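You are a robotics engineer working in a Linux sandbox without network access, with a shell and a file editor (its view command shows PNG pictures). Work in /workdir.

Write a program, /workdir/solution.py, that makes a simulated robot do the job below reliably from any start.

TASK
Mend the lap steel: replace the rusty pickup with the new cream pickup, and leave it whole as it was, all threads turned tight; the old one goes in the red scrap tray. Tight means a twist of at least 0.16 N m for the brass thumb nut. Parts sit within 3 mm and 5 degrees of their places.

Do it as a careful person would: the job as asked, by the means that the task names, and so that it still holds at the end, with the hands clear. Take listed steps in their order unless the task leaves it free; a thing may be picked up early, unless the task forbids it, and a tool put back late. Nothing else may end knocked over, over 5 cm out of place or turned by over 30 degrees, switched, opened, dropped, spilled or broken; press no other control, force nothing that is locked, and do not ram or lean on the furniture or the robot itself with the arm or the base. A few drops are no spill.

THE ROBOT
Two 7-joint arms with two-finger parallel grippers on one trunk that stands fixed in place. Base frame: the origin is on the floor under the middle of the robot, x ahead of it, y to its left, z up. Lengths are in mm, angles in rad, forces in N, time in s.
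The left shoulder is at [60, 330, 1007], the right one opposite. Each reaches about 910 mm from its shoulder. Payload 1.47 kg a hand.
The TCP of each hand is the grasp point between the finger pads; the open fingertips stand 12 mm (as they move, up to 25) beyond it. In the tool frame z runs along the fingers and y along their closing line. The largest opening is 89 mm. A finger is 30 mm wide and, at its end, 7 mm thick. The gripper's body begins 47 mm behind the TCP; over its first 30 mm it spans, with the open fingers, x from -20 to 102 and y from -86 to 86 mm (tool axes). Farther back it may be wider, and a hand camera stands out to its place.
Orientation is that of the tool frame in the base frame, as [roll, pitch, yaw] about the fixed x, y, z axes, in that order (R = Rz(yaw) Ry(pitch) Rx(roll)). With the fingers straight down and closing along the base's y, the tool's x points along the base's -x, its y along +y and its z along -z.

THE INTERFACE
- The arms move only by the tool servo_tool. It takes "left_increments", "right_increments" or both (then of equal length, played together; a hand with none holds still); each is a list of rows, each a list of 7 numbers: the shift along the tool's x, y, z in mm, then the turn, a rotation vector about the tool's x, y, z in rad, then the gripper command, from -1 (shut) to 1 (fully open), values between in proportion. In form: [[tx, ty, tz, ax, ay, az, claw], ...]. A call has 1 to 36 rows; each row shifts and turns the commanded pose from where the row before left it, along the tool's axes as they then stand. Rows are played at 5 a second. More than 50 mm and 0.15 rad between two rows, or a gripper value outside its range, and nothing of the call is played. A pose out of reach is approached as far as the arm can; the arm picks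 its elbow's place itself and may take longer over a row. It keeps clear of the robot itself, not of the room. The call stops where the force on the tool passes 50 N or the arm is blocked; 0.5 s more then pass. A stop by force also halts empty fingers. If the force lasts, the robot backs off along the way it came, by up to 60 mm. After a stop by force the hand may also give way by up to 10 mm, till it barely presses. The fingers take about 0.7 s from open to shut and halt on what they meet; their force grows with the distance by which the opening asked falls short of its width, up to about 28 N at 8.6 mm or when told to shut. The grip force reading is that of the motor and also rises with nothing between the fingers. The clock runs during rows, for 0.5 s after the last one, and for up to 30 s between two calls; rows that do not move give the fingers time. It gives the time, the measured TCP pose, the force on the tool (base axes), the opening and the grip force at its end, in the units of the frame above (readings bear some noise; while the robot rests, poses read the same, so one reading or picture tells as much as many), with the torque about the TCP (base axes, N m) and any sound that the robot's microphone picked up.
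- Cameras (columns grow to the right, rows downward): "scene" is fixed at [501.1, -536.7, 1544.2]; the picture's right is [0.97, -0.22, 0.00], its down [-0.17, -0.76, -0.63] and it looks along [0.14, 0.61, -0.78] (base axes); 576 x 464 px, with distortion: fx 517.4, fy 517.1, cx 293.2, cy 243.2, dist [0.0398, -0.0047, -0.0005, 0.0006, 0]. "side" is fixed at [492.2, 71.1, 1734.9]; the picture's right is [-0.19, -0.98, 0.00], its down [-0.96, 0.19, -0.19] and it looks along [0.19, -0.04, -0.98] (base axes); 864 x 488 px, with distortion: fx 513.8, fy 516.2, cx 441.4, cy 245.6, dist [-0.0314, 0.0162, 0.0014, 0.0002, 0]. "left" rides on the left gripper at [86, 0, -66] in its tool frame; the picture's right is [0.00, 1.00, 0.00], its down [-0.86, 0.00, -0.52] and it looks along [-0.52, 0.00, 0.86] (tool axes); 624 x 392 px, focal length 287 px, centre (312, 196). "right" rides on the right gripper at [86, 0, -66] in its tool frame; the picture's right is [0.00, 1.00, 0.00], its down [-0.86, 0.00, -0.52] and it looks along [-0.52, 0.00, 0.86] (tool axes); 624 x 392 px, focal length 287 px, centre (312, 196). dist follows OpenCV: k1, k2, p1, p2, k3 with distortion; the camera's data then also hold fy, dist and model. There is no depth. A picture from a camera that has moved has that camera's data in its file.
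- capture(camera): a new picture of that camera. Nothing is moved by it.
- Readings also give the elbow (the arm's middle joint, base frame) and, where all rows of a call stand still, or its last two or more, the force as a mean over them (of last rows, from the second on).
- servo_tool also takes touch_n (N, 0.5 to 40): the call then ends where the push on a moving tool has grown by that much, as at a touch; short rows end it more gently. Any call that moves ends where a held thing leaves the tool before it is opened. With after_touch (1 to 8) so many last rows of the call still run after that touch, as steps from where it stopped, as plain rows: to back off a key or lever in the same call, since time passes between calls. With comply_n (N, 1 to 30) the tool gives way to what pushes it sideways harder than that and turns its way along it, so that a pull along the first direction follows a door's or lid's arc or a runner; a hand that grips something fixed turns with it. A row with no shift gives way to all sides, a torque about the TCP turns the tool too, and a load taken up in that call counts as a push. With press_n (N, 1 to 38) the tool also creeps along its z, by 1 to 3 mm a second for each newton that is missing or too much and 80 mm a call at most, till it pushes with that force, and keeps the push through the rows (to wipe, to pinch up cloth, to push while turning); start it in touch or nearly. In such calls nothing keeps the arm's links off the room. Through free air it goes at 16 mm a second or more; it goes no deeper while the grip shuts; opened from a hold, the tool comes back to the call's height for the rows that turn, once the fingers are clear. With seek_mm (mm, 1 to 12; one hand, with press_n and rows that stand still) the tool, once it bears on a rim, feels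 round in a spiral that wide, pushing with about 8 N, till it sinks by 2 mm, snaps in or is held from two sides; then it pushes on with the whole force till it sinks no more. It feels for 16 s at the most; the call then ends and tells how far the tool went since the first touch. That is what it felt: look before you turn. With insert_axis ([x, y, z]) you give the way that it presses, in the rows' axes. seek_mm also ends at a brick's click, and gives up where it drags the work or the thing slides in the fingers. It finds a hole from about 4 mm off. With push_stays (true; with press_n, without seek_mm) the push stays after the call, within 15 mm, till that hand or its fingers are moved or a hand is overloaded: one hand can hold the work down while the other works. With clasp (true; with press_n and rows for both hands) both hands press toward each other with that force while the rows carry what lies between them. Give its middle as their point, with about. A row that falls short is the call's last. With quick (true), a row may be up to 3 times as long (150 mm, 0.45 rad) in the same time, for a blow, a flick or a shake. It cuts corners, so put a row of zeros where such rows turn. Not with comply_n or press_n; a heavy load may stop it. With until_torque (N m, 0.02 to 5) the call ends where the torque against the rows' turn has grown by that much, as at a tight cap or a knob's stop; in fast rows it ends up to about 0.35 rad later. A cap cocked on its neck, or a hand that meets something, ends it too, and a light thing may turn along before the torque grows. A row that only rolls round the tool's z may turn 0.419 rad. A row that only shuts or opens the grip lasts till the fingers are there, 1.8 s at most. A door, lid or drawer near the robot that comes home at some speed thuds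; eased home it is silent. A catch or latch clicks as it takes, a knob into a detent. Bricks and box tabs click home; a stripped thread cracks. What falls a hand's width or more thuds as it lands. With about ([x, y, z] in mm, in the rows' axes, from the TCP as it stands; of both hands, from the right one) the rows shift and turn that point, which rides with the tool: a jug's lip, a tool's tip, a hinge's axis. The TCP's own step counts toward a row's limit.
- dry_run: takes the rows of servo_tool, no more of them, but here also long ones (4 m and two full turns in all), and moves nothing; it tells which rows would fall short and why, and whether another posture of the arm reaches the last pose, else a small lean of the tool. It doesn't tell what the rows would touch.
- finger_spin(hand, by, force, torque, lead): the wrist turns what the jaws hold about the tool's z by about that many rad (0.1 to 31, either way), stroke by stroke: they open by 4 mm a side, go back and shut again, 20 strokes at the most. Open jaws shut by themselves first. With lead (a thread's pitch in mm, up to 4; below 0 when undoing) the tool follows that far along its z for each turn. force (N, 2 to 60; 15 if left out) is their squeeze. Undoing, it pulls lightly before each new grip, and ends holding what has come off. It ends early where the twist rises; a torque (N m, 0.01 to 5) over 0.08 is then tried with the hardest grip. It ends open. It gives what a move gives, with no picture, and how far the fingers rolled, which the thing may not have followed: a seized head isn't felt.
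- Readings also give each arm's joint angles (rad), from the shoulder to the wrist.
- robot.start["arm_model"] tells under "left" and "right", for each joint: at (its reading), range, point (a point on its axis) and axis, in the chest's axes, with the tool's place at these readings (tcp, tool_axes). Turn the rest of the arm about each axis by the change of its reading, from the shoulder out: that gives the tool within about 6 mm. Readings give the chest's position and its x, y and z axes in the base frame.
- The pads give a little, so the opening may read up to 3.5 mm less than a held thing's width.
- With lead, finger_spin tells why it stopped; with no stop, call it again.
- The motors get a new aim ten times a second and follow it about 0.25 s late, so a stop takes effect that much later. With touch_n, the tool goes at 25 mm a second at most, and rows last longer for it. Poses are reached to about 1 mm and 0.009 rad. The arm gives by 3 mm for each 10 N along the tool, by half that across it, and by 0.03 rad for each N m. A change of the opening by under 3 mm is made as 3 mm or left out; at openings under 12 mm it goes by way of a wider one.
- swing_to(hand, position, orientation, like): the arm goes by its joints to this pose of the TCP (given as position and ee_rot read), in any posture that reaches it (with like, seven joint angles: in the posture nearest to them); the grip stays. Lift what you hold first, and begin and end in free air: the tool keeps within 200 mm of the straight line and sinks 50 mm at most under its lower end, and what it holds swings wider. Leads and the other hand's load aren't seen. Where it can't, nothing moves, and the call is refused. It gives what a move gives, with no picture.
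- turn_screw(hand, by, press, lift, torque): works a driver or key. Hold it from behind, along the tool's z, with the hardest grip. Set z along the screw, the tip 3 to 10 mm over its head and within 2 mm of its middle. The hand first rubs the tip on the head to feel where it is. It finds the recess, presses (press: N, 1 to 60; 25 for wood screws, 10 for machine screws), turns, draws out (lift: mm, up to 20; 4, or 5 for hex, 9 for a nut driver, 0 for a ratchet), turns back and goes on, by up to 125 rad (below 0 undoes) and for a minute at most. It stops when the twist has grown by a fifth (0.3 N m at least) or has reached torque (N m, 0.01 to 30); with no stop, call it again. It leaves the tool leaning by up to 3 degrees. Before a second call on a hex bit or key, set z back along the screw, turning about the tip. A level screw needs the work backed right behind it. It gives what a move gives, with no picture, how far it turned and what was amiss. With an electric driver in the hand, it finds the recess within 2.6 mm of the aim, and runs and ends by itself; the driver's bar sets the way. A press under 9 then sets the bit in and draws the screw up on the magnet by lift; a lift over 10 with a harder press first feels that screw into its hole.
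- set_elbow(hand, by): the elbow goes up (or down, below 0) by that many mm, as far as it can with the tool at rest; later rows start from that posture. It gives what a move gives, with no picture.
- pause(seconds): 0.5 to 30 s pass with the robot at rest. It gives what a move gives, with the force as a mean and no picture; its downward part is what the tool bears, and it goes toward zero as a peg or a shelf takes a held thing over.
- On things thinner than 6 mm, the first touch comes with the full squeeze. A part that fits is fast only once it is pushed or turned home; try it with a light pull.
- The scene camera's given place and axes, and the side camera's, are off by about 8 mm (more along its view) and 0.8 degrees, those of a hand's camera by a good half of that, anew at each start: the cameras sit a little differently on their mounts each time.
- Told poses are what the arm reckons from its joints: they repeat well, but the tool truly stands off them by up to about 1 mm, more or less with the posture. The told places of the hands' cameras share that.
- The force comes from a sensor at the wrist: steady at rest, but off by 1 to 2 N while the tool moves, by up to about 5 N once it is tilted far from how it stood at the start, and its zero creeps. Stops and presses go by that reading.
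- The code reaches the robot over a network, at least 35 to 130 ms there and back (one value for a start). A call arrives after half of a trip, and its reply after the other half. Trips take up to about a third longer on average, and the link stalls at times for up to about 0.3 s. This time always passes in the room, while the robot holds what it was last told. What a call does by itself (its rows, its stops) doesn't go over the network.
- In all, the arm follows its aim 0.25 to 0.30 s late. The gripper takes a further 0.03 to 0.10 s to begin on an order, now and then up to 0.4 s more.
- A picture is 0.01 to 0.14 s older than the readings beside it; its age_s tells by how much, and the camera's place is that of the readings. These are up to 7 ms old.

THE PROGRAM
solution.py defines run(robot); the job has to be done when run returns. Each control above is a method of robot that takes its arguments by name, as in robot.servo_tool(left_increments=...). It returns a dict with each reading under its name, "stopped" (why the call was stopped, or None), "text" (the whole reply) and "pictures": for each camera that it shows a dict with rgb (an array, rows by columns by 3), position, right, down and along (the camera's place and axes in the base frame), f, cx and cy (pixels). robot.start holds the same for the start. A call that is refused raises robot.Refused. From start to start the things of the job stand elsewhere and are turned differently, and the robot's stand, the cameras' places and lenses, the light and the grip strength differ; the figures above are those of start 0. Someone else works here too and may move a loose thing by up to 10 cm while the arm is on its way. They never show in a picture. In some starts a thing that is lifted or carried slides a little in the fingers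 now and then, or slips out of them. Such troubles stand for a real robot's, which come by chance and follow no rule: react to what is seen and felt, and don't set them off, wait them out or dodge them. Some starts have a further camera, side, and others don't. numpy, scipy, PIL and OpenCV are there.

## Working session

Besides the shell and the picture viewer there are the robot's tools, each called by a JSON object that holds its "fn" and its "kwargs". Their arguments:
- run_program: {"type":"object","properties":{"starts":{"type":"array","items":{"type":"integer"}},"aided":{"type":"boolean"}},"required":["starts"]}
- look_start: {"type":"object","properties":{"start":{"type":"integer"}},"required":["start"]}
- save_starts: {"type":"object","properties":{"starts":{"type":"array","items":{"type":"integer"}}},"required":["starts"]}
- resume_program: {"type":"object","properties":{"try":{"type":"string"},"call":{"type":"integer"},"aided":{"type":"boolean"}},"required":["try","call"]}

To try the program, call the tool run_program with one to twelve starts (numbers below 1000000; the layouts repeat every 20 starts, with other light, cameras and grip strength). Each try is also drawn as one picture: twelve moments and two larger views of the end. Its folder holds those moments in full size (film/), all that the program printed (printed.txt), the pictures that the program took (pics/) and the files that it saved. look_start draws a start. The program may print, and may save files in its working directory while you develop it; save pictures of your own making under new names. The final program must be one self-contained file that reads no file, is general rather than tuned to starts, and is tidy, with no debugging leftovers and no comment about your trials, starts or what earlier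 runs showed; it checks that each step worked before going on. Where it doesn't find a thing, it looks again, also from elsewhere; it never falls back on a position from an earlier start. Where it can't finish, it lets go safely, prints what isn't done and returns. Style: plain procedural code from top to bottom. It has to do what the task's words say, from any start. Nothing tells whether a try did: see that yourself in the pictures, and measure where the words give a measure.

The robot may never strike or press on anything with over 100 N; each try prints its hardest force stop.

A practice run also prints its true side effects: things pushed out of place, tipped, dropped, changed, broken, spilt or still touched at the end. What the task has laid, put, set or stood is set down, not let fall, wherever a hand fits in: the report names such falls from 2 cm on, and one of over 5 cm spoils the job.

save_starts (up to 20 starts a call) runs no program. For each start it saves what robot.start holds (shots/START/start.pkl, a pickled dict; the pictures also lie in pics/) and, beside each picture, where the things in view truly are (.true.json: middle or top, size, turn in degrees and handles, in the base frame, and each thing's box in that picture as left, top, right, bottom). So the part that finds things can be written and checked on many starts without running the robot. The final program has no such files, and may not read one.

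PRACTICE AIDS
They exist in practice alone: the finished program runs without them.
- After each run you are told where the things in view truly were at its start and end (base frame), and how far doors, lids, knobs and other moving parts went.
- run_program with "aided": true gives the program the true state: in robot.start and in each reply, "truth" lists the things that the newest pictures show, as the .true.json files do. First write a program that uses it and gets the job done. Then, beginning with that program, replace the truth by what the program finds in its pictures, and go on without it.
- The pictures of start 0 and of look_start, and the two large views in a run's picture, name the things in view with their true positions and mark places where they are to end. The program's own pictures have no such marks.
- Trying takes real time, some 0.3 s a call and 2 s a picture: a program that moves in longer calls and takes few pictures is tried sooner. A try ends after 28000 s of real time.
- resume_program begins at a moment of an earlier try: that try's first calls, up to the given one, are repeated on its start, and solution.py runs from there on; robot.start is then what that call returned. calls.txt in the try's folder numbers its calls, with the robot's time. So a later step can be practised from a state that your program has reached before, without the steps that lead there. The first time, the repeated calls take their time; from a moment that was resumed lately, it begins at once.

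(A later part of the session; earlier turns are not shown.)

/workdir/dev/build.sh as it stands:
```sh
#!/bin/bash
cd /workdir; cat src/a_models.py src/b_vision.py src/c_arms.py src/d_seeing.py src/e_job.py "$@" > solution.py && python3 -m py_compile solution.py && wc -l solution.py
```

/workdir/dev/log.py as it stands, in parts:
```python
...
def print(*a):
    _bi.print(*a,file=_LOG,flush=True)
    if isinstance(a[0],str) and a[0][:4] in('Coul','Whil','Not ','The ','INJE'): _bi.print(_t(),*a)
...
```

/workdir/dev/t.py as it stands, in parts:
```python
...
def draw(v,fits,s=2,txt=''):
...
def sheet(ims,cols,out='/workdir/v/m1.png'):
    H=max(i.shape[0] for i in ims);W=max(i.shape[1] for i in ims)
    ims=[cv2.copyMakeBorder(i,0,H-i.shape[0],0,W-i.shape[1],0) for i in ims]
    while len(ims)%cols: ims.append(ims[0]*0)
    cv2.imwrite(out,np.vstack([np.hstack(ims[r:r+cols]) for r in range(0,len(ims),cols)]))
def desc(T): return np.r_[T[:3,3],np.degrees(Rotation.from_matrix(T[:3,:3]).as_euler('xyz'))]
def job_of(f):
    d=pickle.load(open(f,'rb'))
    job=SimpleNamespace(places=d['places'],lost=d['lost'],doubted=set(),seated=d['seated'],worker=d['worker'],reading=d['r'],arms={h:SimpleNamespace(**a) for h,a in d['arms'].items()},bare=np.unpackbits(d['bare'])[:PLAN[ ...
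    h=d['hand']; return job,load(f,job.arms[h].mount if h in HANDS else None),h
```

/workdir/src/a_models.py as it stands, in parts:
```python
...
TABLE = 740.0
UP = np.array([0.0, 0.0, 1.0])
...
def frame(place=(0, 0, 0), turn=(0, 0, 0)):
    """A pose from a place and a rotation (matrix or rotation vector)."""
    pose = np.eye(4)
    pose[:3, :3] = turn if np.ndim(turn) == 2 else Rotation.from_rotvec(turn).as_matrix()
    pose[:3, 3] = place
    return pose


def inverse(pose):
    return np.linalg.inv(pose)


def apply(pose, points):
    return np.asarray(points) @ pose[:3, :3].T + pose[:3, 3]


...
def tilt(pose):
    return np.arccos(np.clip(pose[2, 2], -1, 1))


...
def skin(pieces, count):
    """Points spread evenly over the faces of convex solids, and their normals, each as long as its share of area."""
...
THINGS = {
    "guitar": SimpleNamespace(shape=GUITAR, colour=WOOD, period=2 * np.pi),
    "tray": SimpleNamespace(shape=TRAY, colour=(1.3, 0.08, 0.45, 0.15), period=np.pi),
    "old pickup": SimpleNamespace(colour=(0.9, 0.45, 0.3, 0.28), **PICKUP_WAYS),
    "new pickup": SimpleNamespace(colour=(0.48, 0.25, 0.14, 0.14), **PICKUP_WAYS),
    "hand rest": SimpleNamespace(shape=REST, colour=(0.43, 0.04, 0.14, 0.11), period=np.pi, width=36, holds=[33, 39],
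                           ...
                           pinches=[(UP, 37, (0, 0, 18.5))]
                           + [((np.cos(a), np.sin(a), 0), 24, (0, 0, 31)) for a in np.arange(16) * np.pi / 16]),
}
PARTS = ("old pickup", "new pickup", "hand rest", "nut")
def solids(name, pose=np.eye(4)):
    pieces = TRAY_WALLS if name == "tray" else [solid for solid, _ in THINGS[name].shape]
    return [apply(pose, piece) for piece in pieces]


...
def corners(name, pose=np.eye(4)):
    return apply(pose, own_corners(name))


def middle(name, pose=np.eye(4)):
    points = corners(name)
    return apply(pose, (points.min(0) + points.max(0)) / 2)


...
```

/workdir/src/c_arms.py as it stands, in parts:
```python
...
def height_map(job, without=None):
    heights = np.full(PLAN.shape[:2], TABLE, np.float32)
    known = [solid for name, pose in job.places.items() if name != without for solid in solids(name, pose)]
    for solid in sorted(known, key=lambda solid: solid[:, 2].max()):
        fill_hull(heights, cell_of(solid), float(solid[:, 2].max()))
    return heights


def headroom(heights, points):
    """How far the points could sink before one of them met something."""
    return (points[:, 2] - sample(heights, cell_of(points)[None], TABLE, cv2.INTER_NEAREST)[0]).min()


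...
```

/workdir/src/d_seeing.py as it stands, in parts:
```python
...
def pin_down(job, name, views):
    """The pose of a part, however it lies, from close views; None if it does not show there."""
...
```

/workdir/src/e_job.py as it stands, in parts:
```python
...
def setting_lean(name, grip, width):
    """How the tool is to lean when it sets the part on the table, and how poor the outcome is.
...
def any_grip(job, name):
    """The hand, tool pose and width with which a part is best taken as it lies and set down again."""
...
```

{"fn": "run_program", "kwargs": {"starts": [230,233,240,241,242,243,244,245,246,247], "aided": true}}

```text
start 230: the program ran to its end; ended at 836 s after 280 calls; force stops 0; side effects: none; picture: runs/049_start230/film.png
truly, at the start (base frame, mm): new cream pickup middle [554.0, 128.0, 751.0], turned -34.0 degrees; chrome hand rest middle [735.0, 200.0, 794.0], turned -90.0 degrees; brass thumb nut middle [671.0, 200.0, 803.0], turned -90.0 degrees; rusty pickup middle [735.0, 200.0, 783.0], turned -90.0 degrees; scrap top [595.0, -200.0, 744.0], turned -90.0 degrees; red scrap tray middle [595.0, -200.0, 755.0], turned -90.0 degrees; lap steel guitar middle [735.0, -82.0, 768.0], turned -90.0 degrees
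truly, at the end (base frame, mm): new cream pickup middle [734.0, 200.0, 783.0], turned -90.0 degrees; chrome hand rest middle [735.0, 200.0, 794.0], turned -90.0 degrees; brass thumb nut middle [671.0, 200.0, 803.0], turned 86.0 degrees; rusty pickup middle [595.0, -199.0, 755.0], turned 0.0 degrees; scrap top [595.0, -200.0, 744.0], turned -90.0 degrees; red scrap tray middle [595.0, -200.0, 755.0], turned -90.0 degrees
  290 INJECT slide nut d 2.7 th -0.19 
  295 Could not yet take the nut off: the nut slipped from the fingers.
  328 INJECT slide nut d 7.7 th 0.00 unseen
  385 INJECT slide old pickup d 4.6 th 0.00 unseen
  406 Could not yet put the old pickup in the tray: the old pickup slipped from the fingers.
  472 Could not yet put the old pickup in the tray: the old pickup is not where it was.
  510 INJECT slide old pickup d 5.9 th 0.00 
  547 INJECT slide old pickup d 6.3 th 0.00 unseen
  832 The lap steel is mended.

start 233: the program ran to its end; ended at 762 s after 237 calls; force stops 0; side effects: none; picture: runs/049_start233/film.png
truly, at the start (base frame, mm): new cream pickup middle [564.0, 176.0, 751.0], turned -26.0 degrees; chrome hand rest middle [735.0, 300.0, 794.0], turned -90.0 degrees; brass thumb nut middle [671.0, 300.0, 803.0], turned -90.0 degrees; rusty pickup middle [735.0, 300.0, 783.0], turned -90.0 degrees; scrap top [595.0, -100.0, 744.0], turned -90.0 degrees; red scrap tray middle [595.0, -100.0, 755.0], turned -90.0 degrees; lap steel guitar middle [735.0, 19.0, 768.0], turned -90.0 degrees
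truly, at the end (base frame, mm): new cream pickup middle [736.0, 301.0, 783.0], turned -90.0 degrees; chrome hand rest middle [736.0, 301.0, 794.0], turned -90.0 degrees; brass thumb nut middle [671.0, 301.0, 803.0], turned -143.0 degrees; rusty pickup middle [596.0, -103.0, 755.0], turned 180.0 degrees; scrap top [595.0, -100.0, 744.0], turned -90.0 degrees
  299 INJECT slide hand rest d 4.3 th -0.05 unseen
  332 INJECT sink old pickup [707.2 273.4 791.2  -0.1  -0.5  -0.1]
  340 Could not yet put the old pickup in the tray: the old pickup slipped from the fingers.
  380 INJECT sink old pickup [672.6 207.4 815.7  -0.6  -0.6 -15.3]
  397 Could not yet put the old pickup in the tray: the old pickup slipped from the fingers.
  497 INJECT slide new pickup d 4.8 th 0.00 
  534 INJECT slide hand rest d 12.9 th 0.00 unseen
  758 The lap steel is mended.

start 240: the program ran to its end; ended at 876 s after 276 calls; force stops 1, the hardest at 50 N; side effects: none; picture: runs/049_start240/film.png
truly, at the start (base frame, mm): new cream pickup middle [594.0, -16.0, 751.0], turned 176.0 degrees; chrome hand rest middle [735.0, 200.0, 794.0], turned -90.0 degrees; brass thumb nut middle [671.0, 200.0, 803.0], turned -90.0 degrees; rusty pickup middle [735.0, 200.0, 783.0], turned -90.0 degrees; scrap top [595.0, -200.0, 744.0], turned -90.0 degrees; red scrap tray middle [595.0, -200.0, 755.0], turned -90.0 degrees; lap steel guitar middle [735.0, -82.0, 768.0], turned -90.0 degrees
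truly, at the end (base frame, mm): new cream pickup middle [736.0, 199.0, 783.0], turned -90.0 degrees; chrome hand rest middle [737.0, 199.0, 794.0], turned -90.0 degrees; brass thumb nut middle [673.0, 200.0, 803.0], turned -11.0 degrees; rusty pickup middle [595.0, -198.0, 755.0], turned 0.0 degrees; scrap top [595.0, -200.0, 744.0], turned -90.0 degrees; red scrap tray middle [595.0, -200.0, 755.0], turned -90.0 degrees
  255 INJECT slide nut d 6.8 th 0.00 unseen
  261 Could not yet take the nut off: the nut slipped from the fingers.
  396 INJECT slide old pickup d 7.7 th 0.00 unseen
  400 Could not yet put the old pickup in the tray: the left arm did not get there (stopped in row 1 (left hand): the force on the tool passed its limit at 50 N (the readings are from after the stop); the commanded pose is now the measured one).
  402 While setting down: the old pickup slipped from the fingers.
  437 INJECT slide old pickup d 2.7 th -0.17 unseen
  546 INJECT sink new pickup [734.9 190.7 791.   -0.3  -0.2  -0.4]
  550 Could not yet fit the new pickup: the new pickup slipped from the fingers.
  653 INJECT slide hand rest d 2.2 th 0.18 
  872 The lap steel is mended.

start 241: the program ran to its end; ended at 682 s after 214 calls; force stops 0; side effects: none; picture: runs/049_start241/film.png
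truly, at the start (base frame, mm): new cream pickup middle [569.0, -168.0, 751.0], turned -10.0 degrees; chrome hand rest middle [735.0, 100.0, 794.0], turned -90.0 degrees; brass thumb nut middle [671.0, 100.0, 803.0], turned -90.0 degrees; rusty pickup middle [735.0, 100.0, 783.0], turned -90.0 degrees; scrap top [595.0, -300.0, 744.0], turned -90.0 degrees; red scrap tray middle [595.0, -300.0, 755.0], turned -90.0 degrees; lap steel guitar middle [735.0, -182.0, 768.0], turned -90.0 degrees
truly, at the end (base frame, mm): new cream pickup middle [733.0, 100.0, 783.0], turned 90.0 degrees; chrome hand rest middle [733.0, 100.0, 794.0], turned -90.0 degrees; brass thumb nut middle [668.0, 99.0, 803.0], turned -113.0 degrees; rusty pickup middle [594.0, -299.0, 755.0], turned 0.0 degrees; scrap top [595.0, -300.0, 744.0], turned -90.0 degrees; red scrap tray middle [595.0, -300.0, 755.0], turned -90.0 degrees
  276 INJECT slide hand rest d 4.3 th -0.04 unseen
  302 INJECT slide old pickup d 7.8 th 0.00 
  308 Could not yet put the old pickup in the tray: the old pickup slipped from the fingers.
  342 INJECT slide old pickup d 3.2 th 0.15 unseen
  466 INJECT slide hand rest d 13.6 th 0.00 
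  679 The lap steel is mended.

start 242: the program ran to its end; ended at 647 s after 192 calls; force stops 0; side effects: none; picture: runs/049_start242/film.png
truly, at the start (base frame, mm): new cream pickup middle [591.0, 121.0, 751.0], turned 144.0 degrees; chrome hand rest middle [735.0, 200.0, 794.0], turned -90.0 degrees; brass thumb nut middle [671.0, 200.0, 803.0], turned -90.0 degrees; rusty pickup middle [735.0, 200.0, 783.0], turned -90.0 degrees; scrap top [595.0, -200.0, 744.0], turned -90.0 degrees; red scrap tray middle [595.0, -200.0, 755.0], turned -90.0 degrees; lap steel guitar middle [735.0, -82.0, 768.0], turned -90.0 degrees
truly, at the end (base frame, mm): new cream pickup middle [736.0, 200.0, 783.0], turned 90.0 degrees; chrome hand rest middle [736.0, 200.0, 794.0], turned -90.0 degrees; brass thumb nut middle [672.0, 200.0, 803.0], turned -115.0 degrees; rusty pickup middle [596.0, -200.0, 755.0], turned 0.0 degrees; scrap top [595.0, -200.0, 744.0], turned -90.0 degrees; red scrap tray middle [595.0, -200.0, 755.0], turned -90.0 degrees
  279 INJECT slide hand rest d 5.3 th 0.00 unseen
  304 INJECT slide old pickup d 4.6 th 0.00 
  349 INJECT slide old pickup d 1.9 th 0.06 unseen
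  430 INJECT slide hand rest d 13.3 th 0.00 
  641 The lap steel is mended.

start 243: the program ran to its end; ended at 944 s after 321 calls; force stops 0; side effects: none; picture: runs/049_start243/film.png
truly, at the start (base frame, mm): new cream pickup middle [558.0, 149.0, 751.0], turned -78.0 degrees; chrome hand rest middle [735.0, 200.0, 794.0], turned -90.0 degrees; brass thumb nut middle [671.0, 200.0, 803.0], turned -90.0 degrees; rusty pickup middle [735.0, 200.0, 783.0], turned -90.0 degrees; scrap top [595.0, -200.0, 744.0], turned -90.0 degrees; red scrap tray middle [595.0, -200.0, 755.0], turned -90.0 degrees; lap steel guitar middle [735.0, -82.0, 768.0], turned -90.0 degrees
truly, at the end (base frame, mm): new cream pickup middle [735.0, 200.0, 783.0], turned -91.0 degrees; chrome hand rest middle [736.0, 199.0, 794.0], turned -90.0 degrees; brass thumb nut middle [672.0, 200.0, 803.0], turned -117.0 degrees; rusty pickup middle [596.0, -197.0, 755.0], turned -1.0 degrees; scrap top [595.0, -200.0, 744.0], turned -90.0 degrees; red scrap tray middle [595.0, -200.0, 755.0], turned -90.0 degrees
  254 INJECT slide nut d 6.2 th 0.00 
  260 Could not yet take the nut off: the nut slipped from the fingers.
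  348 INJECT slide nut d 9.0 th 0.00 
  354 Could not yet take the nut off: the nut slipped from the fingers.
  441 INJECT slide hand rest d 2.5 th -0.07 unseen
  469 INJECT slide old pickup d 3.1 th -0.10 
  476 INJECT sink old pickup [734.8 180.3 791.6   0.1   0.1   0.1]
  480 Could not yet put the old pickup in the tray: the old pickup slipped from the fingers.
  652 Could not yet screw the nut tight: the nut is not where it was.
  940 The lap steel is mended.

start 244: the program ran to its end; ended at 651 s after 192 calls; force stops 0; side effects: none; picture: runs/049_start244/film.png
truly, at the start (base frame, mm): new cream pickup middle [585.0, 177.0, 751.0], turned -111.0 degrees; chrome hand rest middle [735.0, 300.0, 794.0], turned -90.0 degrees; brass thumb nut middle [671.0, 300.0, 803.0], turned -90.0 degrees; rusty pickup middle [735.0, 300.0, 783.0], turned -90.0 degrees; scrap top [595.0, -100.0, 744.0], turned -90.0 degrees; red scrap tray middle [595.0, -100.0, 755.0], turned -90.0 degrees; lap steel guitar middle [735.0, 19.0, 768.0], turned -90.0 degrees
truly, at the end (base frame, mm): new cream pickup middle [734.0, 301.0, 783.0], turned -90.0 degrees; chrome hand rest middle [735.0, 300.0, 794.0], turned -90.0 degrees; brass thumb nut middle [671.0, 300.0, 803.0], turned -90.0 degrees; rusty pickup middle [596.0, -103.0, 755.0], turned -180.0 degrees; scrap top [595.0, -100.0, 744.0], turned -90.0 degrees; leaflet middle [948.0, 368.0, 873.0], turned -87.0 degrees
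  287 INJECT slide hand rest d 2.1 th -0.10 
  316 INJECT slide old pickup d 4.4 th 0.00 unseen
  371 INJECT slide new pickup d 2.1 th 0.12 unseen
  444 INJECT slide nut d 6.5 th 0.00 unseen
  641 The lap steel is mended.

start 245: the program ran to its end; ended at 622 s after 173 calls; force stops 0; side effects: none; picture: runs/049_start245/film.png
truly, at the start (base frame, mm): new cream pickup middle [574.0, 178.0, 751.0], turned 2.0 degrees; chrome hand rest middle [735.0, 250.0, 794.0], turned -90.0 degrees; brass thumb nut middle [671.0, 250.0, 803.0], turned -90.0 degrees; rusty pickup middle [735.0, 250.0, 783.0], turned -90.0 degrees; scrap top [595.0, -150.0, 744.0], turned -90.0 degrees; red scrap tray middle [595.0, -150.0, 755.0], turned -90.0 degrees; lap steel guitar middle [735.0, -32.0, 768.0], turned -90.0 degrees
truly, at the end (base frame, mm): new cream pickup middle [736.0, 251.0, 783.0], turned 90.0 degrees; chrome hand rest middle [736.0, 251.0, 794.0], turned -90.0 degrees; brass thumb nut middle [672.0, 251.0, 803.0], turned -117.0 degrees; rusty pickup middle [595.0, -151.0, 755.0], turned 180.0 degrees; scrap top [595.0, -150.0, 744.0], turned -90.0 degrees; red scrap tray middle [595.0, -150.0, 755.0], turned -90.0 degrees
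  294 INJECT sink hand rest [735.9 203.7 793.3  -0.3  -0.2   0.5]
  316 INJECT slide old pickup d 3.9 th 0.00 unseen
  400 INJECT slide hand rest d 4.7 th 0.00 unseen
  616 The lap steel is mended.

start 246: the program ran to its end; ended at 774 s after 233 calls; force stops 0; side effects: none; picture: runs/049_start246/film.png
truly, at the start (base frame, mm): new cream pickup middle [558.0, -8.0, 751.0], turned 100.0 degrees; chrome hand rest middle [735.0, 200.0, 794.0], turned -90.0 degrees; brass thumb nut middle [671.0, 200.0, 803.0], turned -90.0 degrees; rusty pickup middle [735.0, 200.0, 783.0], turned -90.0 degrees; scrap top [595.0, -200.0, 744.0], turned -90.0 degrees; red scrap tray middle [595.0, -200.0, 755.0], turned -90.0 degrees
truly, at the end (base frame, mm): new cream pickup middle [738.0, 200.0, 783.0], turned 89.0 degrees; chrome hand rest middle [738.0, 200.0, 794.0], turned -90.0 degrees; brass thumb nut middle [674.0, 201.0, 803.0], turned 42.0 degrees; rusty pickup middle [596.0, -198.0, 755.0], turned 0.0 degrees; scrap top [595.0, -200.0, 744.0], turned -90.0 degrees; red scrap tray middle [595.0, -200.0, 755.0], turned -90.0 degrees
  343 INJECT slide nut d 3.3 th 0.00 unseen
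  375 INJECT slide hand rest d 3.5 th -0.09 
  385 INJECT sink hand rest [737.7 162.2 795.8  -0.4  -2.9   0.5]
  390 Could not yet take the hand rest off: the hand rest slipped from the fingers.
  422 INJECT slide hand rest d 5.3 th -0.08 unseen
  770 The lap steel is mended.

start 247: the program ran to its end; ended at 424 s after 131 calls; force stops 0; side effects: none; picture: runs/049_start247/film.png
truly, at the start (base frame, mm): new cream pickup middle [550.0, -34.0, 751.0], turned 178.0 degrees; chrome hand rest middle [735.0, 200.0, 794.0], turned -90.0 degrees; brass thumb nut middle [671.0, 200.0, 803.0], turned -90.0 degrees; rusty pickup middle [735.0, 200.0, 783.0], turned -90.0 degrees; scrap top [595.0, -200.0, 744.0], turned -90.0 degrees; red scrap tray middle [595.0, -200.0, 755.0], turned -90.0 degrees
truly, at the end (base frame, mm): new cream pickup middle [550.0, -34.0, 751.0], turned 178.0 degrees; chrome hand rest middle [735.0, 200.0, 794.0], turned -90.0 degrees; brass thumb nut middle [629.0, 218.0, 751.0], turned -159.0 degrees; rusty pickup middle [735.0, 200.0, 783.0], turned -90.0 degrees; scrap top [595.0, -200.0, 744.0], turned -90.0 degrees; red scrap tray middle [595.0, -200.0, 755.0], turned -90.0 degrees
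  252 INJECT slide nut d 8.5 th 0.00 unseen
  257 Could not yet take the nut off: the nut slipped from the fingers.
  302 INJECT sink nut [644.1 222.  792.1  -0.   -0.3 120.7]
  310 Could not yet take the nut off: the nut slipped from the fingers.
  328 Could not yet take the nut off: there is no way to take the nut as it lies.
  350 Could not yet take the nut off: there is no way to take the nut as it lies.
  372 Could not yet take the nut off: there is no way to take the nut as it lies.
  394 Could not yet take the nut off: there is no way to take the nut as it lies.
  416 Could not yet take the nut off: there is no way to take the nut as it lies.
  424 Not done: take the nut off; take the hand rest off; put the old pickup in the tray; fit the new pickup; put the hand rest back; screw the nut tight.
```

```bash
cd /workdir; cat dev/show.sh; dev/show.sh runs/049_start240 385 445 220; echo; dev/show.sh runs/049_start247 245 352 200
```

```text
#!/bin/bash
# show.sh run t0 t1 : compact log
awk -v a=$2 -v b=$3 '/^ +[0-9]+ /{t=$1} {if(t>=a&&t<=b) print}' /workdir/runs/$1/log.txt | awk '/HUNT/{h=1;next} /PINNED/{h=0} h&&/^       /{next} !/HOME|look_at/{print}' | cut -c1-${4:-210}
awk: fatal: cannot open file `/workdir/runs/runs/049_start240/log.txt' for reading: No such file or directory
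awk: fatal: cannot open file `/workdir/runs/runs/049_start247/log.txt' for reading: No such file or directory
```

View /workdir/runs/049_start247/film.png

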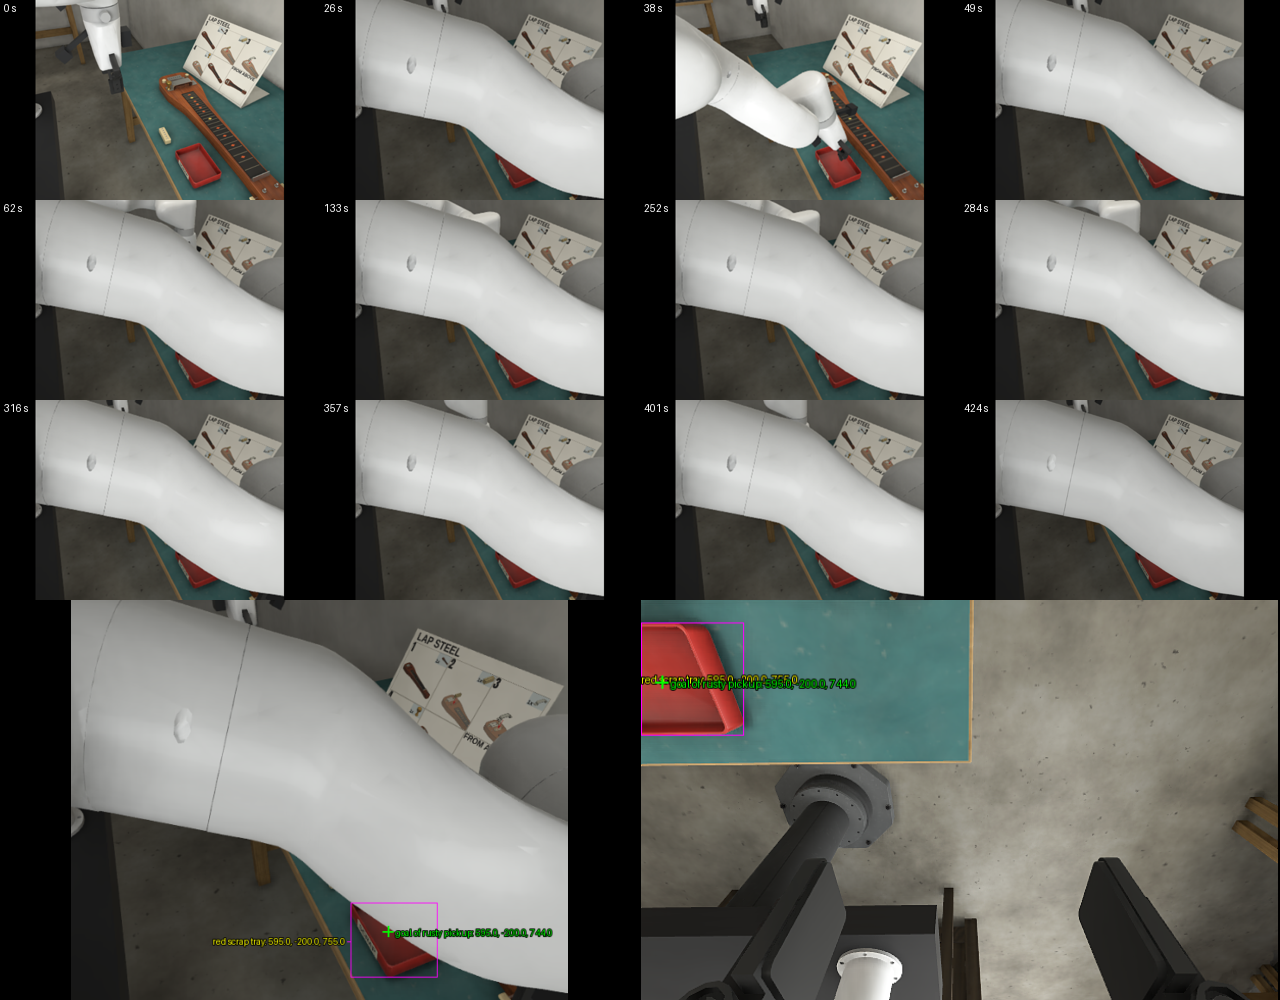

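```bash
cd /workdir; dev/show.sh 049_start240 385 445 240; echo; dev/show.sh 049_start247 245 352 200
```

```text
  385 LOOK 26 left release
       fit hand rest [736.1 114.1 782.8  -0.1  -0.4  -0.5] moved 0.7 sup 0.98 merit 219 marks 1.00 col 0.93 | true [736.0, 115.0, 782.0] -90.0 0
  385 STEP put the old pickup in the tray
  385 SQUARE right old pickup None
  385 SQUARE left old pickup None
  385 ANYGRIP old pickup [735.3 198.8 771.9  -0.2   0.   -0.4] left [735.3 198.9 808.6 179.8   0.   -0.4] 24 0.2s
  390 LOOK 27 left approach
       fit guitar [734.6 198.4 782.4  -0.2  -0.   -0.3] moved 1.0 sup 0.98 merit 600 marks 0.97 col 0.71 
  396 set_jaws left [734.6 198.9 808.7] F [0.7 0.3 0.2] M [0.01, 0.09, 0.02] op 24.0 27.9 
INJECT slide old pickup d 7.7 th 0.00 unseen
Could not yet put the old pickup in the tray: the left arm did not get there (stopped in row 1 (left hand): the force on the tool passed its limit at 50 N (the readings are from after the stop); the commanded pose is now the measured one).
  402 carry left [734.2 170.5 828.7] F [0.2 0.5 0.1] M [-0.07, 0.05, 0.01] op 0.0 15.0 
While setting down: the old pickup slipped from the fingers.
  404 set_jaws left [734.6 171.4 828.7] F [0.1 0.2 0. ] M [-0.02, 0.03, 0.02] op 41.3 0.1 
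  421 PINNED old pickup (array([735.8, 198.9, 783.2]), np.float64(1.0)) ([736.0, 200.0, 783.0], 0)
  421 SQUARE right old pickup None
  421 SQUARE left old pickup None
  421 ANYGRIP old pickup [735.8 198.7 771.8  -1.    0.   -1. ] left [735.8 199.4 808.5 179.    0.   -1. ] 24 0.1s
  431 LOOK 31 left approach
       fit old pickup [735.  198.9 771.9  -1.    0.   -0.6] moved 0.8 sup 0.80 merit 98 marks 1.00 col 0.98 | true [736.0, 200.0, 772.0] -90.0 0
  437 set_jaws left [734.9 199.7 808. ] F [0.4 0.7 0.8] M [0.0, 0.06, 0.01] op 24.0 27.5 
INJECT slide old pickup d 2.7 th -0.17 unseen
  444 lift left [734.5 199.7 822.3] F [ 0.3  0.2 -0.9] M [-0.02, 0.05, 0.0] op 24.0 27.8 
  444 LOOK 32 left lift

  252 SPIN {'by': -11.040577017870058, 'lead': -1} [671.9 200.5 843.9 180.    0.1 167.9] -9.425 op 23.5 it has come off its thread and is still held
INJECT slide nut d 8.5 th 0.00 unseen
  257 lift left [671.7 200.3 858.4] F [-0.3 -0.3 -0.1] M [0.05, -0.05, 0.0] op 0.0 18.9 
Could not yet take the nut off: the nut slipped from the fingers.
  259 set_jaws left [671.8 200.3 858.4] F [-0.1 -0.3 -0.3] M [0.05, -0.03, 0.0] op 40.7 0.1 
  276 PINNED nut (array([670.7, 200.8, 808.8]), np.float64(0.0)) ([671.0, 200.0, 809.0], 0)
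  284 LOOK 16 left approach
       fit nut [ 670.6  200.6  790.1    0.    -0.2 -166.7] moved 0.2 sup 0.97 merit 58 marks -1.00 col 0.81 | true [671.0, 200.0, 790.0] 90.0 0
  286 LOOK 17 left centre_on_nut
       fit guitar [734.3 200.8 782.5   0.2  -0.1  -0.2] moved 1.0 sup 0.99 merit 506 marks 0.98 col 0.71 
       fit nut [670.1 200.8 790.3  -0.2  -0.1  -0.2] moved 0.6 sup 0.92 merit 77 marks -1.00 col 0.79 | true [671.0, 200.0, 790.0] 90.0 0
  297 SPIN {'by': -5.0, 'lead': -1} [672.6 200.4 845.9 180.   -0.1 168.1] -3.142 op 23.5 it has come off its thread and is still held
  300 lift left [672.7 200.7 859. ] F [ 0.   0.  -0.4] M [0.01, 0.0, 0.01] op 23.5 27.7 
  300 LOOK 18 left lift
INJECT sink nut [644.1 222.  792.1  -0.   -0.3 120.7]
  310 carry left [568.9 279.7 829.2] F [-0.1 -0.2 -0.1] M [0.04, -0.01, 0.01] op 0.0 22.8 
Could not yet take the nut off: the nut slipped from the fingers.
  312 set_jaws left [568.7 278.8 829.1] F [ 0.1 -0.2  0.1] M [0.04, 0.01, 0.0] op 41.2 0.1 
  328 PINNED nut (array([629.5, 218.7, 751.1]), np.float64(84.0)) ([629.0, 218.0, 751.0], 84)
Could not yet take the nut off: there is no way to take the nut as it lies.
  350 PINNED nut (array([628.8, 219.2, 752.7]), np.float64(79.0)) ([629.0, 218.0, 751.0], 84)
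Could not yet take the nut off: there is no way to take the nut as it lies.
```

```bash
cd /workdir; grep -n "" runs/049_start240/calls.txt | awk -F: '{print $0}' | grep -E " (39[0-9]|40[0-4])(\.[0-9]+)? ?s" | cut -c1-220; sed -n 1,4p runs/049_start240/calls.txt; cat > /tmp/x.py <<'EOF'
exec(open('/workdir/dev/t.py').read())
N='nut'
ims=[];V=[]
for i in (19,20,21):
    job,v,h=job_of(f'runs/049_start247/p{i:03}.pkl'); V.append(v)
job.lost.add(N)
P=pin_down(job,N,V); print('pinned',desc(P),P[:3,2], middle(N,P))
for v in V: ims.append(draw(v,[(N,SimpleNamespace(pose=P))],2))
sheet(ims,2)
EOF
python3 /tmp/x.py
```

```text
101:101 390.4 s servo_tool
102:102 390.5 s capture
103:103 391.7 s servo_tool
104:104 393.7 s servo_tool
105:105 395.8 s servo_tool
106:106 397.4 s servo_tool
107:107 398.5 s servo_tool
108:108 399.8 s servo_tool
109:109 401.8 s servo_tool
110:110 403.9 s servo_tool
1 18.8 s servo_tool
2 21.9 s swing_to
3 22.8 s servo_tool
4 23.7 s servo_tool
pinned [619.98 234.56 749.27  84.25   0.01  30.82] [ 0.51 -0.85  0.1 ] [629.43 218.71 751.13]
```

View /workdir/v/m1.png

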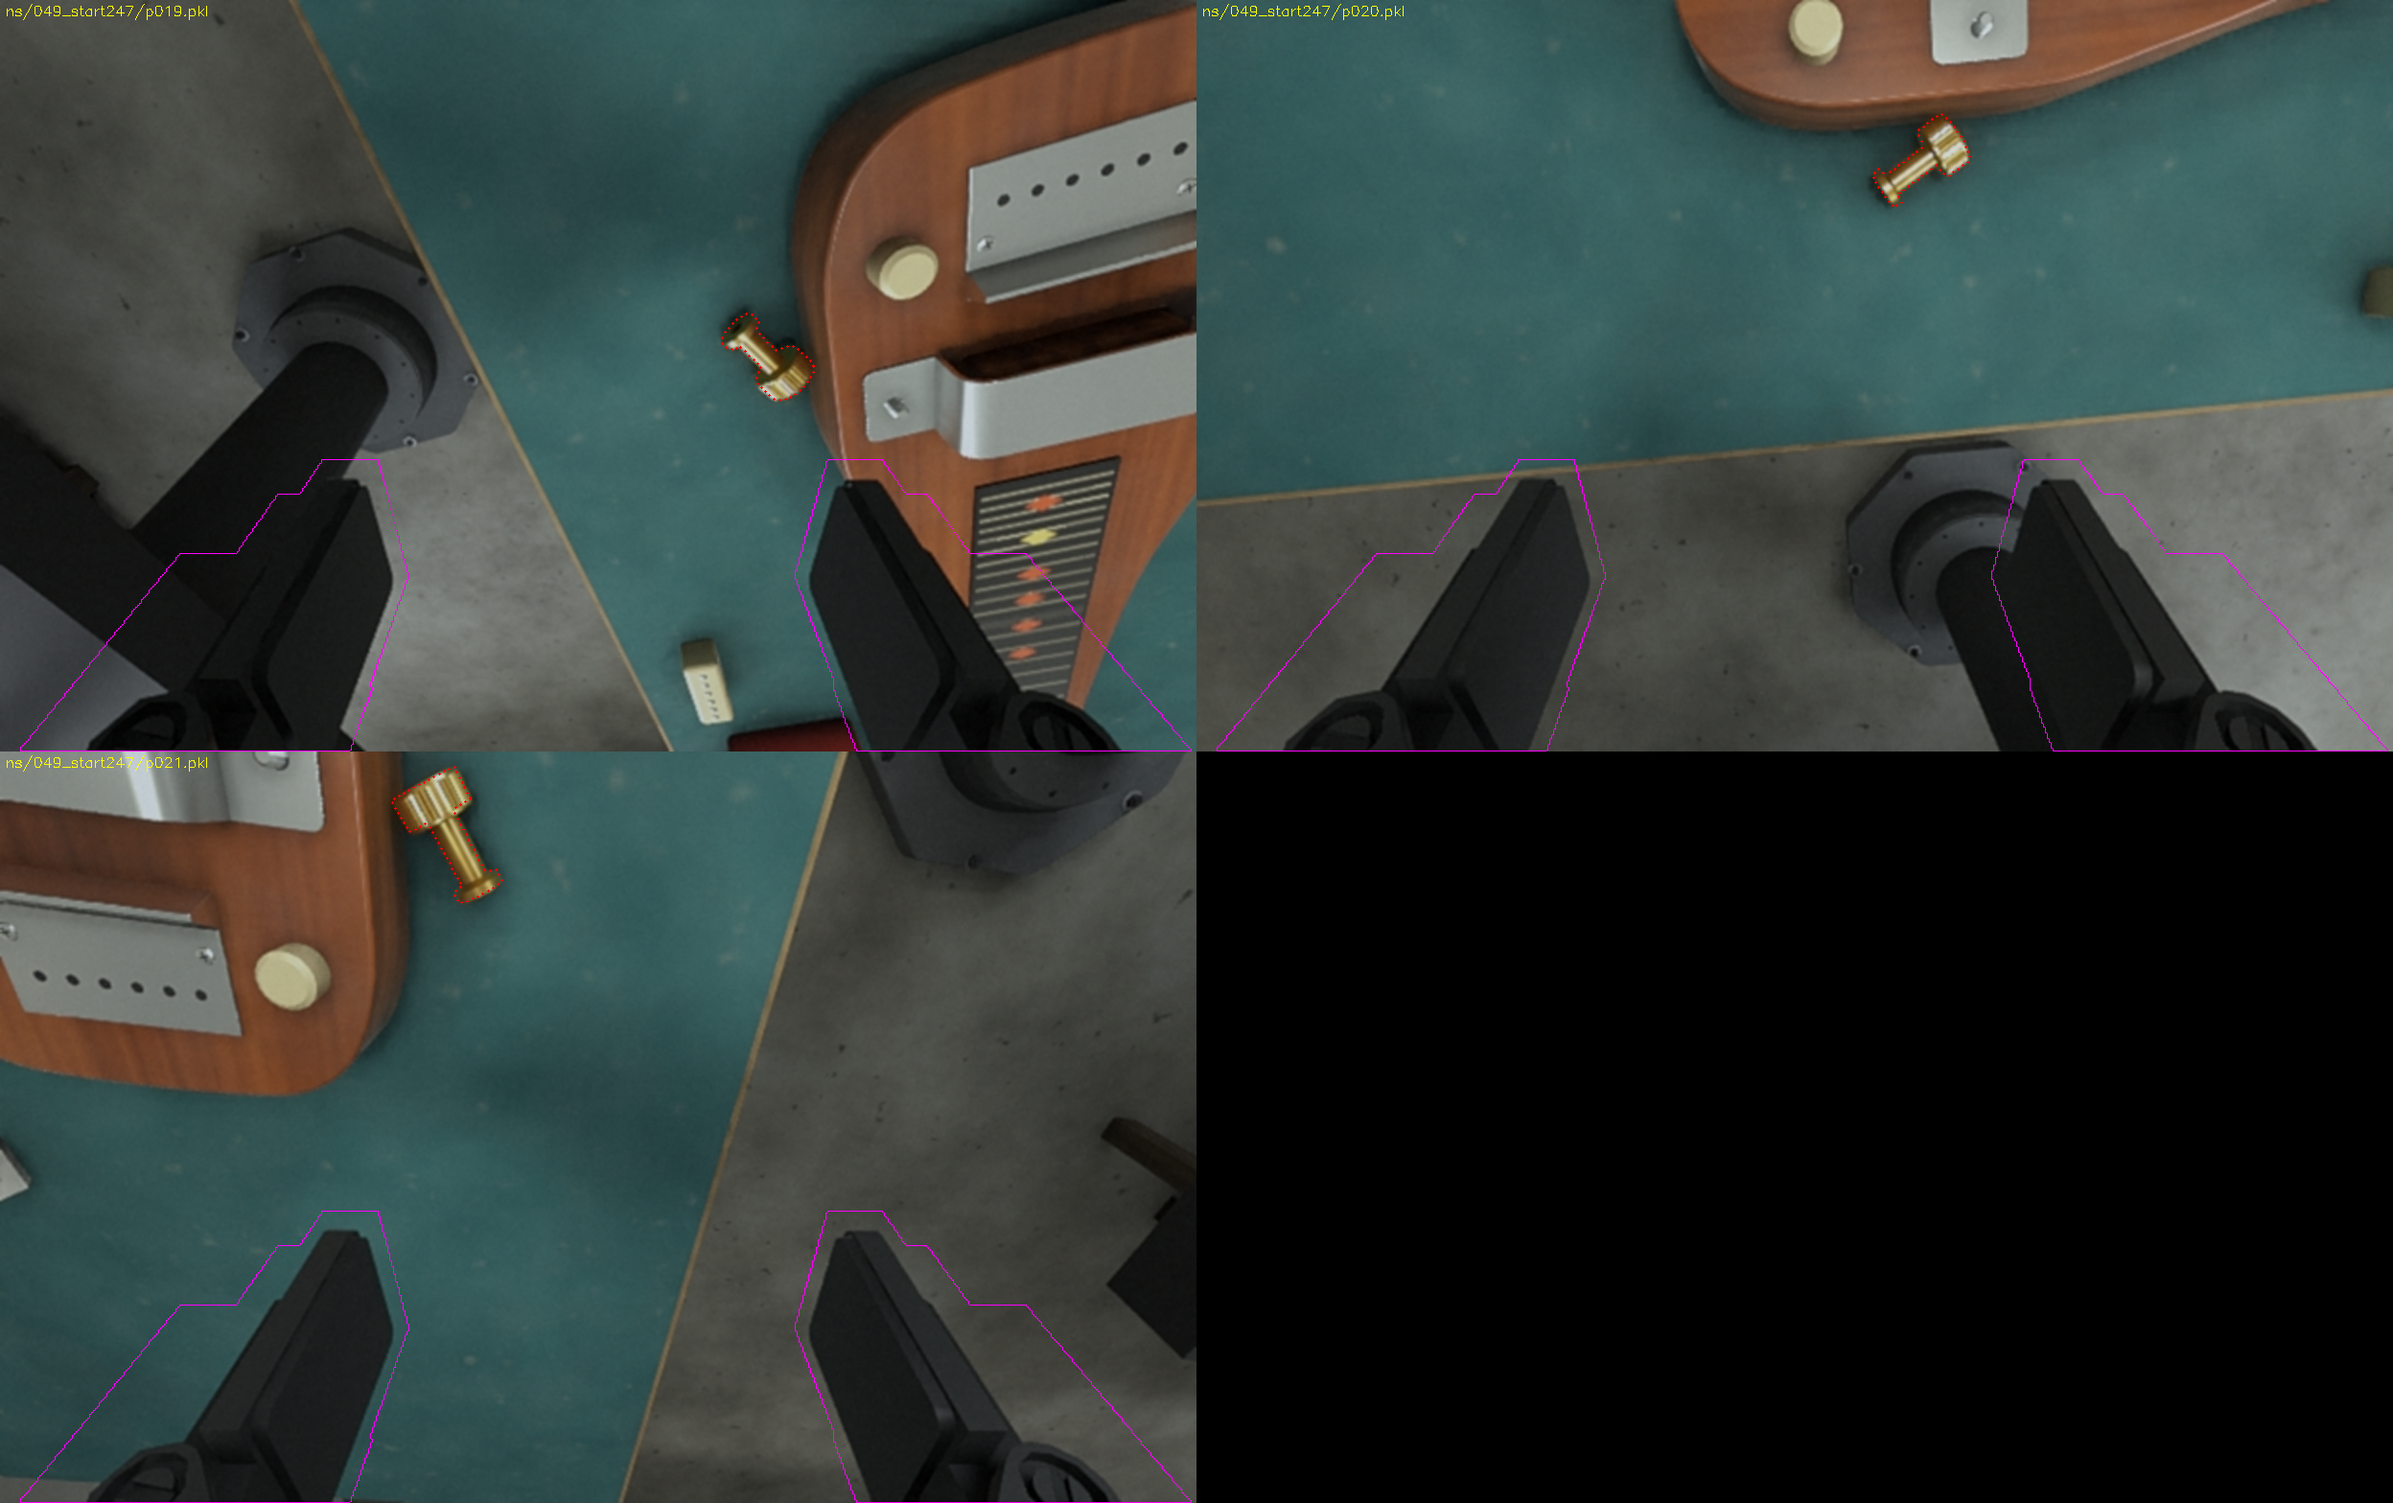

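```bash
cd /workdir; nproc; cat > dev/grip_cover.py <<'EOF'
exec(open('/workdir/dev/t.py').read())
N=sys.argv[1]; variant=sys.argv[2]
job,v,h=job_of('runs/049_start247/p021.pkl')
job.seated.discard(N)
if variant=='foot':
    THINGS['nut'].pinches+= [((np.cos(a), np.sin(a), 0), 18, (0, 0, 2)) for a in np.arange(16) * np.pi / 16]
G=job.places['guitar']
out=[]
for y in (20,-130):
  for yaw in np.radians(np.arange(0,360,20)):
    for roll in ({'nut':[1.47,0,np.pi]}.get(N,[0,np.pi/2])):
        if N=='nut' and roll!=1.47 and yaw: continue
        P=frame(turn=yaw*UP)@frame(turn=(roll,0,0))
        P=frame((0,0,TABLE-corners(N,P)[:,2].min()))@P
        P=frame((*(apply(G,(-160,y,0))[:2]-middle(N,P)[:2]),0))@P
        hm=height_map(job,N); pts=np.vstack([skin(solids(N),600)[0],corners(N)])
        while headroom(hm,apply(P,pts))>-5: P=frame((0.5,0,0))@P
        job.places[N]=P
        t=time.time()
        try:
            hand,tool,w=any_grip(job,N); r='%s w%d lean %.2f set %s'%(hand,w,np.pi-tilt(tool),np.round(setting_lean(N,inverse(P)@tool,w),2))
        except Setback: r='NONE'
        print(y,int(round(np.degrees(yaw))),round(roll,2),r,'%.1fs'%(time.time()-t),flush=True)
EOF
python3 dev/grip_cover.py nut base > /tmp/a.txt & python3 dev/grip_cover.py nut foot > /tmp/b.txt; wait; paste /tmp/a.txt /tmp/b.txt | expand -t 60
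```

```text
2
20 0 1.47 left w37 lean 0.10 set [0. 2.] 0.3s               20 0 1.47 left w37 lean 0.10 set [0. 2.] 0.5s
20 0 0 left w24 lean 0.00 set [0. 0.] 0.6s                  20 0 0 left w24 lean 0.00 set [0. 0.] 1.1s
20 0 3.14 left w24 lean 0.45 set [-0.4  2.8] 1.1s           20 0 3.14 left w18 lean 0.00 set [1.15 2.65] 1.2s
20 20 1.47 left w37 lean 0.18 set [0. 2.] 0.4s              20 20 1.47 left w37 lean 0.18 set [0. 2.] 0.6s
20 40 1.47 NONE 0.5s                                        20 40 1.47 left w18 lean 0.25 set [0.05 2.01] 0.5s
20 60 1.47 NONE 0.5s                                        20 60 1.47 left w18 lean 0.00 set [-0.1   2.02] 0.4s
20 80 1.47 left w24 lean 0.45 set [0.35 2.07] 0.4s          20 80 1.47 left w18 lean 0.00 set [-0.1   2.02] 0.4s
20 100 1.47 left w24 lean 0.45 set [0.35 2.07] 0.4s         20 100 1.47 left w18 lean 0.00 set [-0.1   2.02] 0.4s
20 120 1.47 NONE 0.5s                                       20 120 1.47 left w18 lean 0.00 set [-0.1   2.02] 0.4s
20 140 1.47 NONE 0.5s                                       20 140 1.47 left w18 lean 0.25 set [-0.05  2.01] 0.5s
20 160 1.47 left w37 lean 0.18 set [0. 2.] 0.3s             20 160 1.47 left w37 lean 0.18 set [0. 2.] 0.6s
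20 180 1.47 left w37 lean 0.10 set [0. 2.] 0.3s             20 180 1.47 left w37 lean 0.10 set [0. 2.] 0.5s
20 200 1.47 left w37 lean 0.46 set [0. 2.] 0.5s             20 200 1.47 left w37 lean 0.46 set [0. 2.] 0.9s
20 220 1.47 left w24 lean 0.36 set [1.15 0.25] 0.2s         20 220 1.47 left w24 lean 0.36 set [1.15 0.25] 0.4s
20 240 1.47 right w24 lean 0.49 set [1.15 0.24] 0.2s        20 240 1.47 right w24 lean 0.49 set [1.15 0.24] 0.4s
20 260 1.47 right w24 lean 0.36 set [1.15 0.25] 0.2s        20 260 1.47 right w24 lean 0.36 set [1.15 0.25] 0.4s
20 280 1.47 left w24 lean 0.00 set [0.05 2.06] 0.2s         20 280 1.47 left w24 lean 0.00 set [0.05 2.06] 0.4s
20 300 1.47 left w24 lean 0.30 set [1.15 0.25] 0.2s         20 300 1.47 left w24 lean 0.30 set [1.15 0.25] 0.4s
20 320 1.47 left w24 lean 0.36 set [1.15 0.25] 0.2s         20 320 1.47 left w24 lean 0.36 set [1.15 0.25] 0.4s
20 340 1.47 left w37 lean 0.46 set [0. 2.] 0.5s             20 340 1.47 left w37 lean 0.46 set [0. 2.] 0.8s
-130 0 1.47 left w37 lean 0.32 set [0. 2.] 0.4s             -130 0 1.47 left w37 lean 0.32 set [0. 2.] 0.7s
-130 0 0 left w24 lean 0.00 set [0. 0.] 0.6s                -130 0 0 left w24 lean 0.00 set [0. 0.] 1.1s
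-130 0 3.14 left w24 lean 0.45 set [1.13 2.23] 0.6s         -130 0 3.14 left w18 lean 0.45 set [1.13 2.23] 1.1s
-130 20 1.47 left w37 lean 0.18 set [0. 2.] 0.3s            -130 20 1.47 left w37 lean 0.18 set [0. 2.] 0.5s
-130 40 1.47 left w37 lean 0.46 set [0. 2.] 0.4s            -130 40 1.47 right w18 lean 0.39 set [0.1  2.03] 0.7s
-130 60 1.47 NONE 0.5s                                      -130 60 1.47 right w18 lean 0.15 set [-0.05  2.01] 0.4s
-130 80 1.47 NONE 0.5s                                      -130 80 1.47 right w18 lean 0.00 set [0.1  2.02] 0.4s
-130 100 1.47 left w24 lean 0.15 set [0.05 2.01] 0.2s       -130 100 1.47 left w18 lean 0.00 set [-0.1   2.02] 0.4s
-130 120 1.47 left w24 lean 0.60 set [0.5 2.1] 0.5s         -130 120 1.47 left w18 lean 0.00 set [0.1  2.02] 0.4s
-130 140 1.47 NONE 0.5s                                     -130 140 1.47 left w18 lean 0.00 set [0.1  2.02] 0.4s
-130 160 1.47 NONE 0.6s                                     -130 160 1.47 left w18 lean 0.25 set [-0.05  2.01] 0.5s
-130 180 1.47 left w37 lean 0.18 set [0. 2.] 0.3s           -130 180 1.47 left w37 lean 0.18 set [0. 2.] 0.6s
-130 200 1.47 left w37 lean 0.46 set [0. 2.] 0.4s           -130 200 1.47 left w37 lean 0.46 set [0. 2.] 0.7s
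-130 220 1.47 NONE 0.5s                                     -130 220 1.47 NONE 0.9s
-130 240 1.47 right w24 lean 0.45 set [1.03 0.21] 0.2s      -130 240 1.47 right w24 lean 0.45 set [1.03 0.21] 0.4s
-130 260 1.47 right w24 lean 0.30 set [1.15 0.25] 0.2s      -130 260 1.47 right w24 lean 0.30 set [1.15 0.25] 0.4s
-130 280 1.47 left w24 lean 0.00 set [0.05 2.06] 0.2s       -130 280 1.47 left w24 lean 0.00 set [0.05 2.06] 0.4s
-130 300 1.47 left w24 lean 0.30 set [1.15 0.25] 0.2s       -130 300 1.47 left w24 lean 0.30 set [1.15 0.25] 0.4s
-130 320 1.47 left w24 lean 0.30 set [1.15 0.25] 0.2s       -130 320 1.47 left w24 lean 0.30 set [1.15 0.25] 0.4s
-130 340 1.47 left w24 lean 0.59 set [1.   0.21] 0.2s       -130 340 1.47 left w24 lean 0.59 set [1.   0.21] 0.4s
```

```bash
cd /workdir; python3 - <<'EOF'
p='src/a_models.py'; s=open(p).read()
old="""                           + [((np.cos(a), np.sin(a), 0), 24, (0, 0, 31)) for a in np.arange(16) * np.pi / 16]),
"""
new="""                           + [((np.cos(a), np.sin(a), 0), width, (0, 0, z))
                              for width, z in ((24, 31), (19, 2)) for a in np.arange(16) * np.pi / 16]),
"""
assert s.count(old)==1; open(p,'w').write(s.replace(old,new))
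EOF
python3 dev/grip_cover.py nut base | awk '{print $4,$5}' | sort | uniq -c; python3 dev/grip_cover.py "new pickup" base > /tmp/b.txt; grep -c . /tmp/b.txt; grep NONE /tmp/b.txt; dev/build.sh dev/log.py dev/slide.py; cat dev/mkresume.py
```

```text
      1 NONE 1.0s
     12 left w19
     10 left w24
     11 left w37
      2 right w19
      4 right w24
72
1608 solution.py
# usage: mkresume.py pNNN.pkl first_step  -> dev/_resume.py
import sys,pickle,base64,zlib
d=pickle.load(open(sys.argv[1],'rb'))
st={k:d[k] for k in('places','arms','seated','lost','worker','bare')}
blob=base64.b64encode(zlib.compress(pickle.dumps(st))).decode()
open('/workdir/dev/_resume.py','w').write(f'''
import base64 as _b64, zlib as _zl
def begin(robot):
    st=_pk.loads(_zl.decompress(_b64.b64decode("{blob}")))
    job=SimpleNamespace(robot=robot,reading=robot.pause(seconds=0.5),arms={{h:SimpleNamespace(**a) for h,a in st['arms'].items()}},worker=st['worker'],places=st['places'],lost=st['lost'],doubted=set(),seated=st['seated'],bare=np.unpackbits(st['bare'])[:PLAN[...,0].size].reshape(PLAN.shape[:2])>0)
    for k,v in globals().get('_EXTRA',{{}}).items(): setattr(job,k,v)
    _D['job']=job; return job
STEPS=STEPS[{sys.argv[2]}:]
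''')
```

{"fn": "run_program", "kwargs": {"starts": [247], "aided": true}}

```text
start 247: the program ran to its end; ended at 756 s after 219 calls; force stops 0; side effects: none; picture: runs/050_start247/film.png
truly, at the start (base frame, mm): new cream pickup middle [550.0, -34.0, 751.0], turned 178.0 degrees; chrome hand rest middle [735.0, 200.0, 794.0], turned -90.0 degrees; brass thumb nut middle [671.0, 200.0, 803.0], turned -90.0 degrees; rusty pickup middle [735.0, 200.0, 783.0], turned -90.0 degrees; scrap top [595.0, -200.0, 744.0], turned -90.0 degrees; red scrap tray middle [595.0, -200.0, 755.0], turned -90.0 degrees
truly, at the end (base frame, mm): new cream pickup middle [738.0, 200.0, 783.0], turned -91.0 degrees; chrome hand rest middle [738.0, 200.0, 794.0], turned -90.0 degrees; brass thumb nut middle [673.0, 200.0, 803.0], turned -65.0 degrees; rusty pickup middle [596.0, -199.0, 755.0], turned 0.0 degrees; scrap top [595.0, -200.0, 744.0], turned -90.0 degrees; red scrap tray middle [595.0, -200.0, 755.0], turned -90.0 degrees
  334 INJECT slide nut d 2.8 th 0.00 unseen
  366 INJECT slide hand rest d 5.3 th -0.15 unseen
  389 Could not yet take the hand rest off: the left arm did not get there (it fell short).
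  403 INJECT slide hand rest d 9.1 th 0.00 unseen
  542 INJECT slide hand rest d 3.7 th -0.01 unseen
  752 The lap steel is mended.
```

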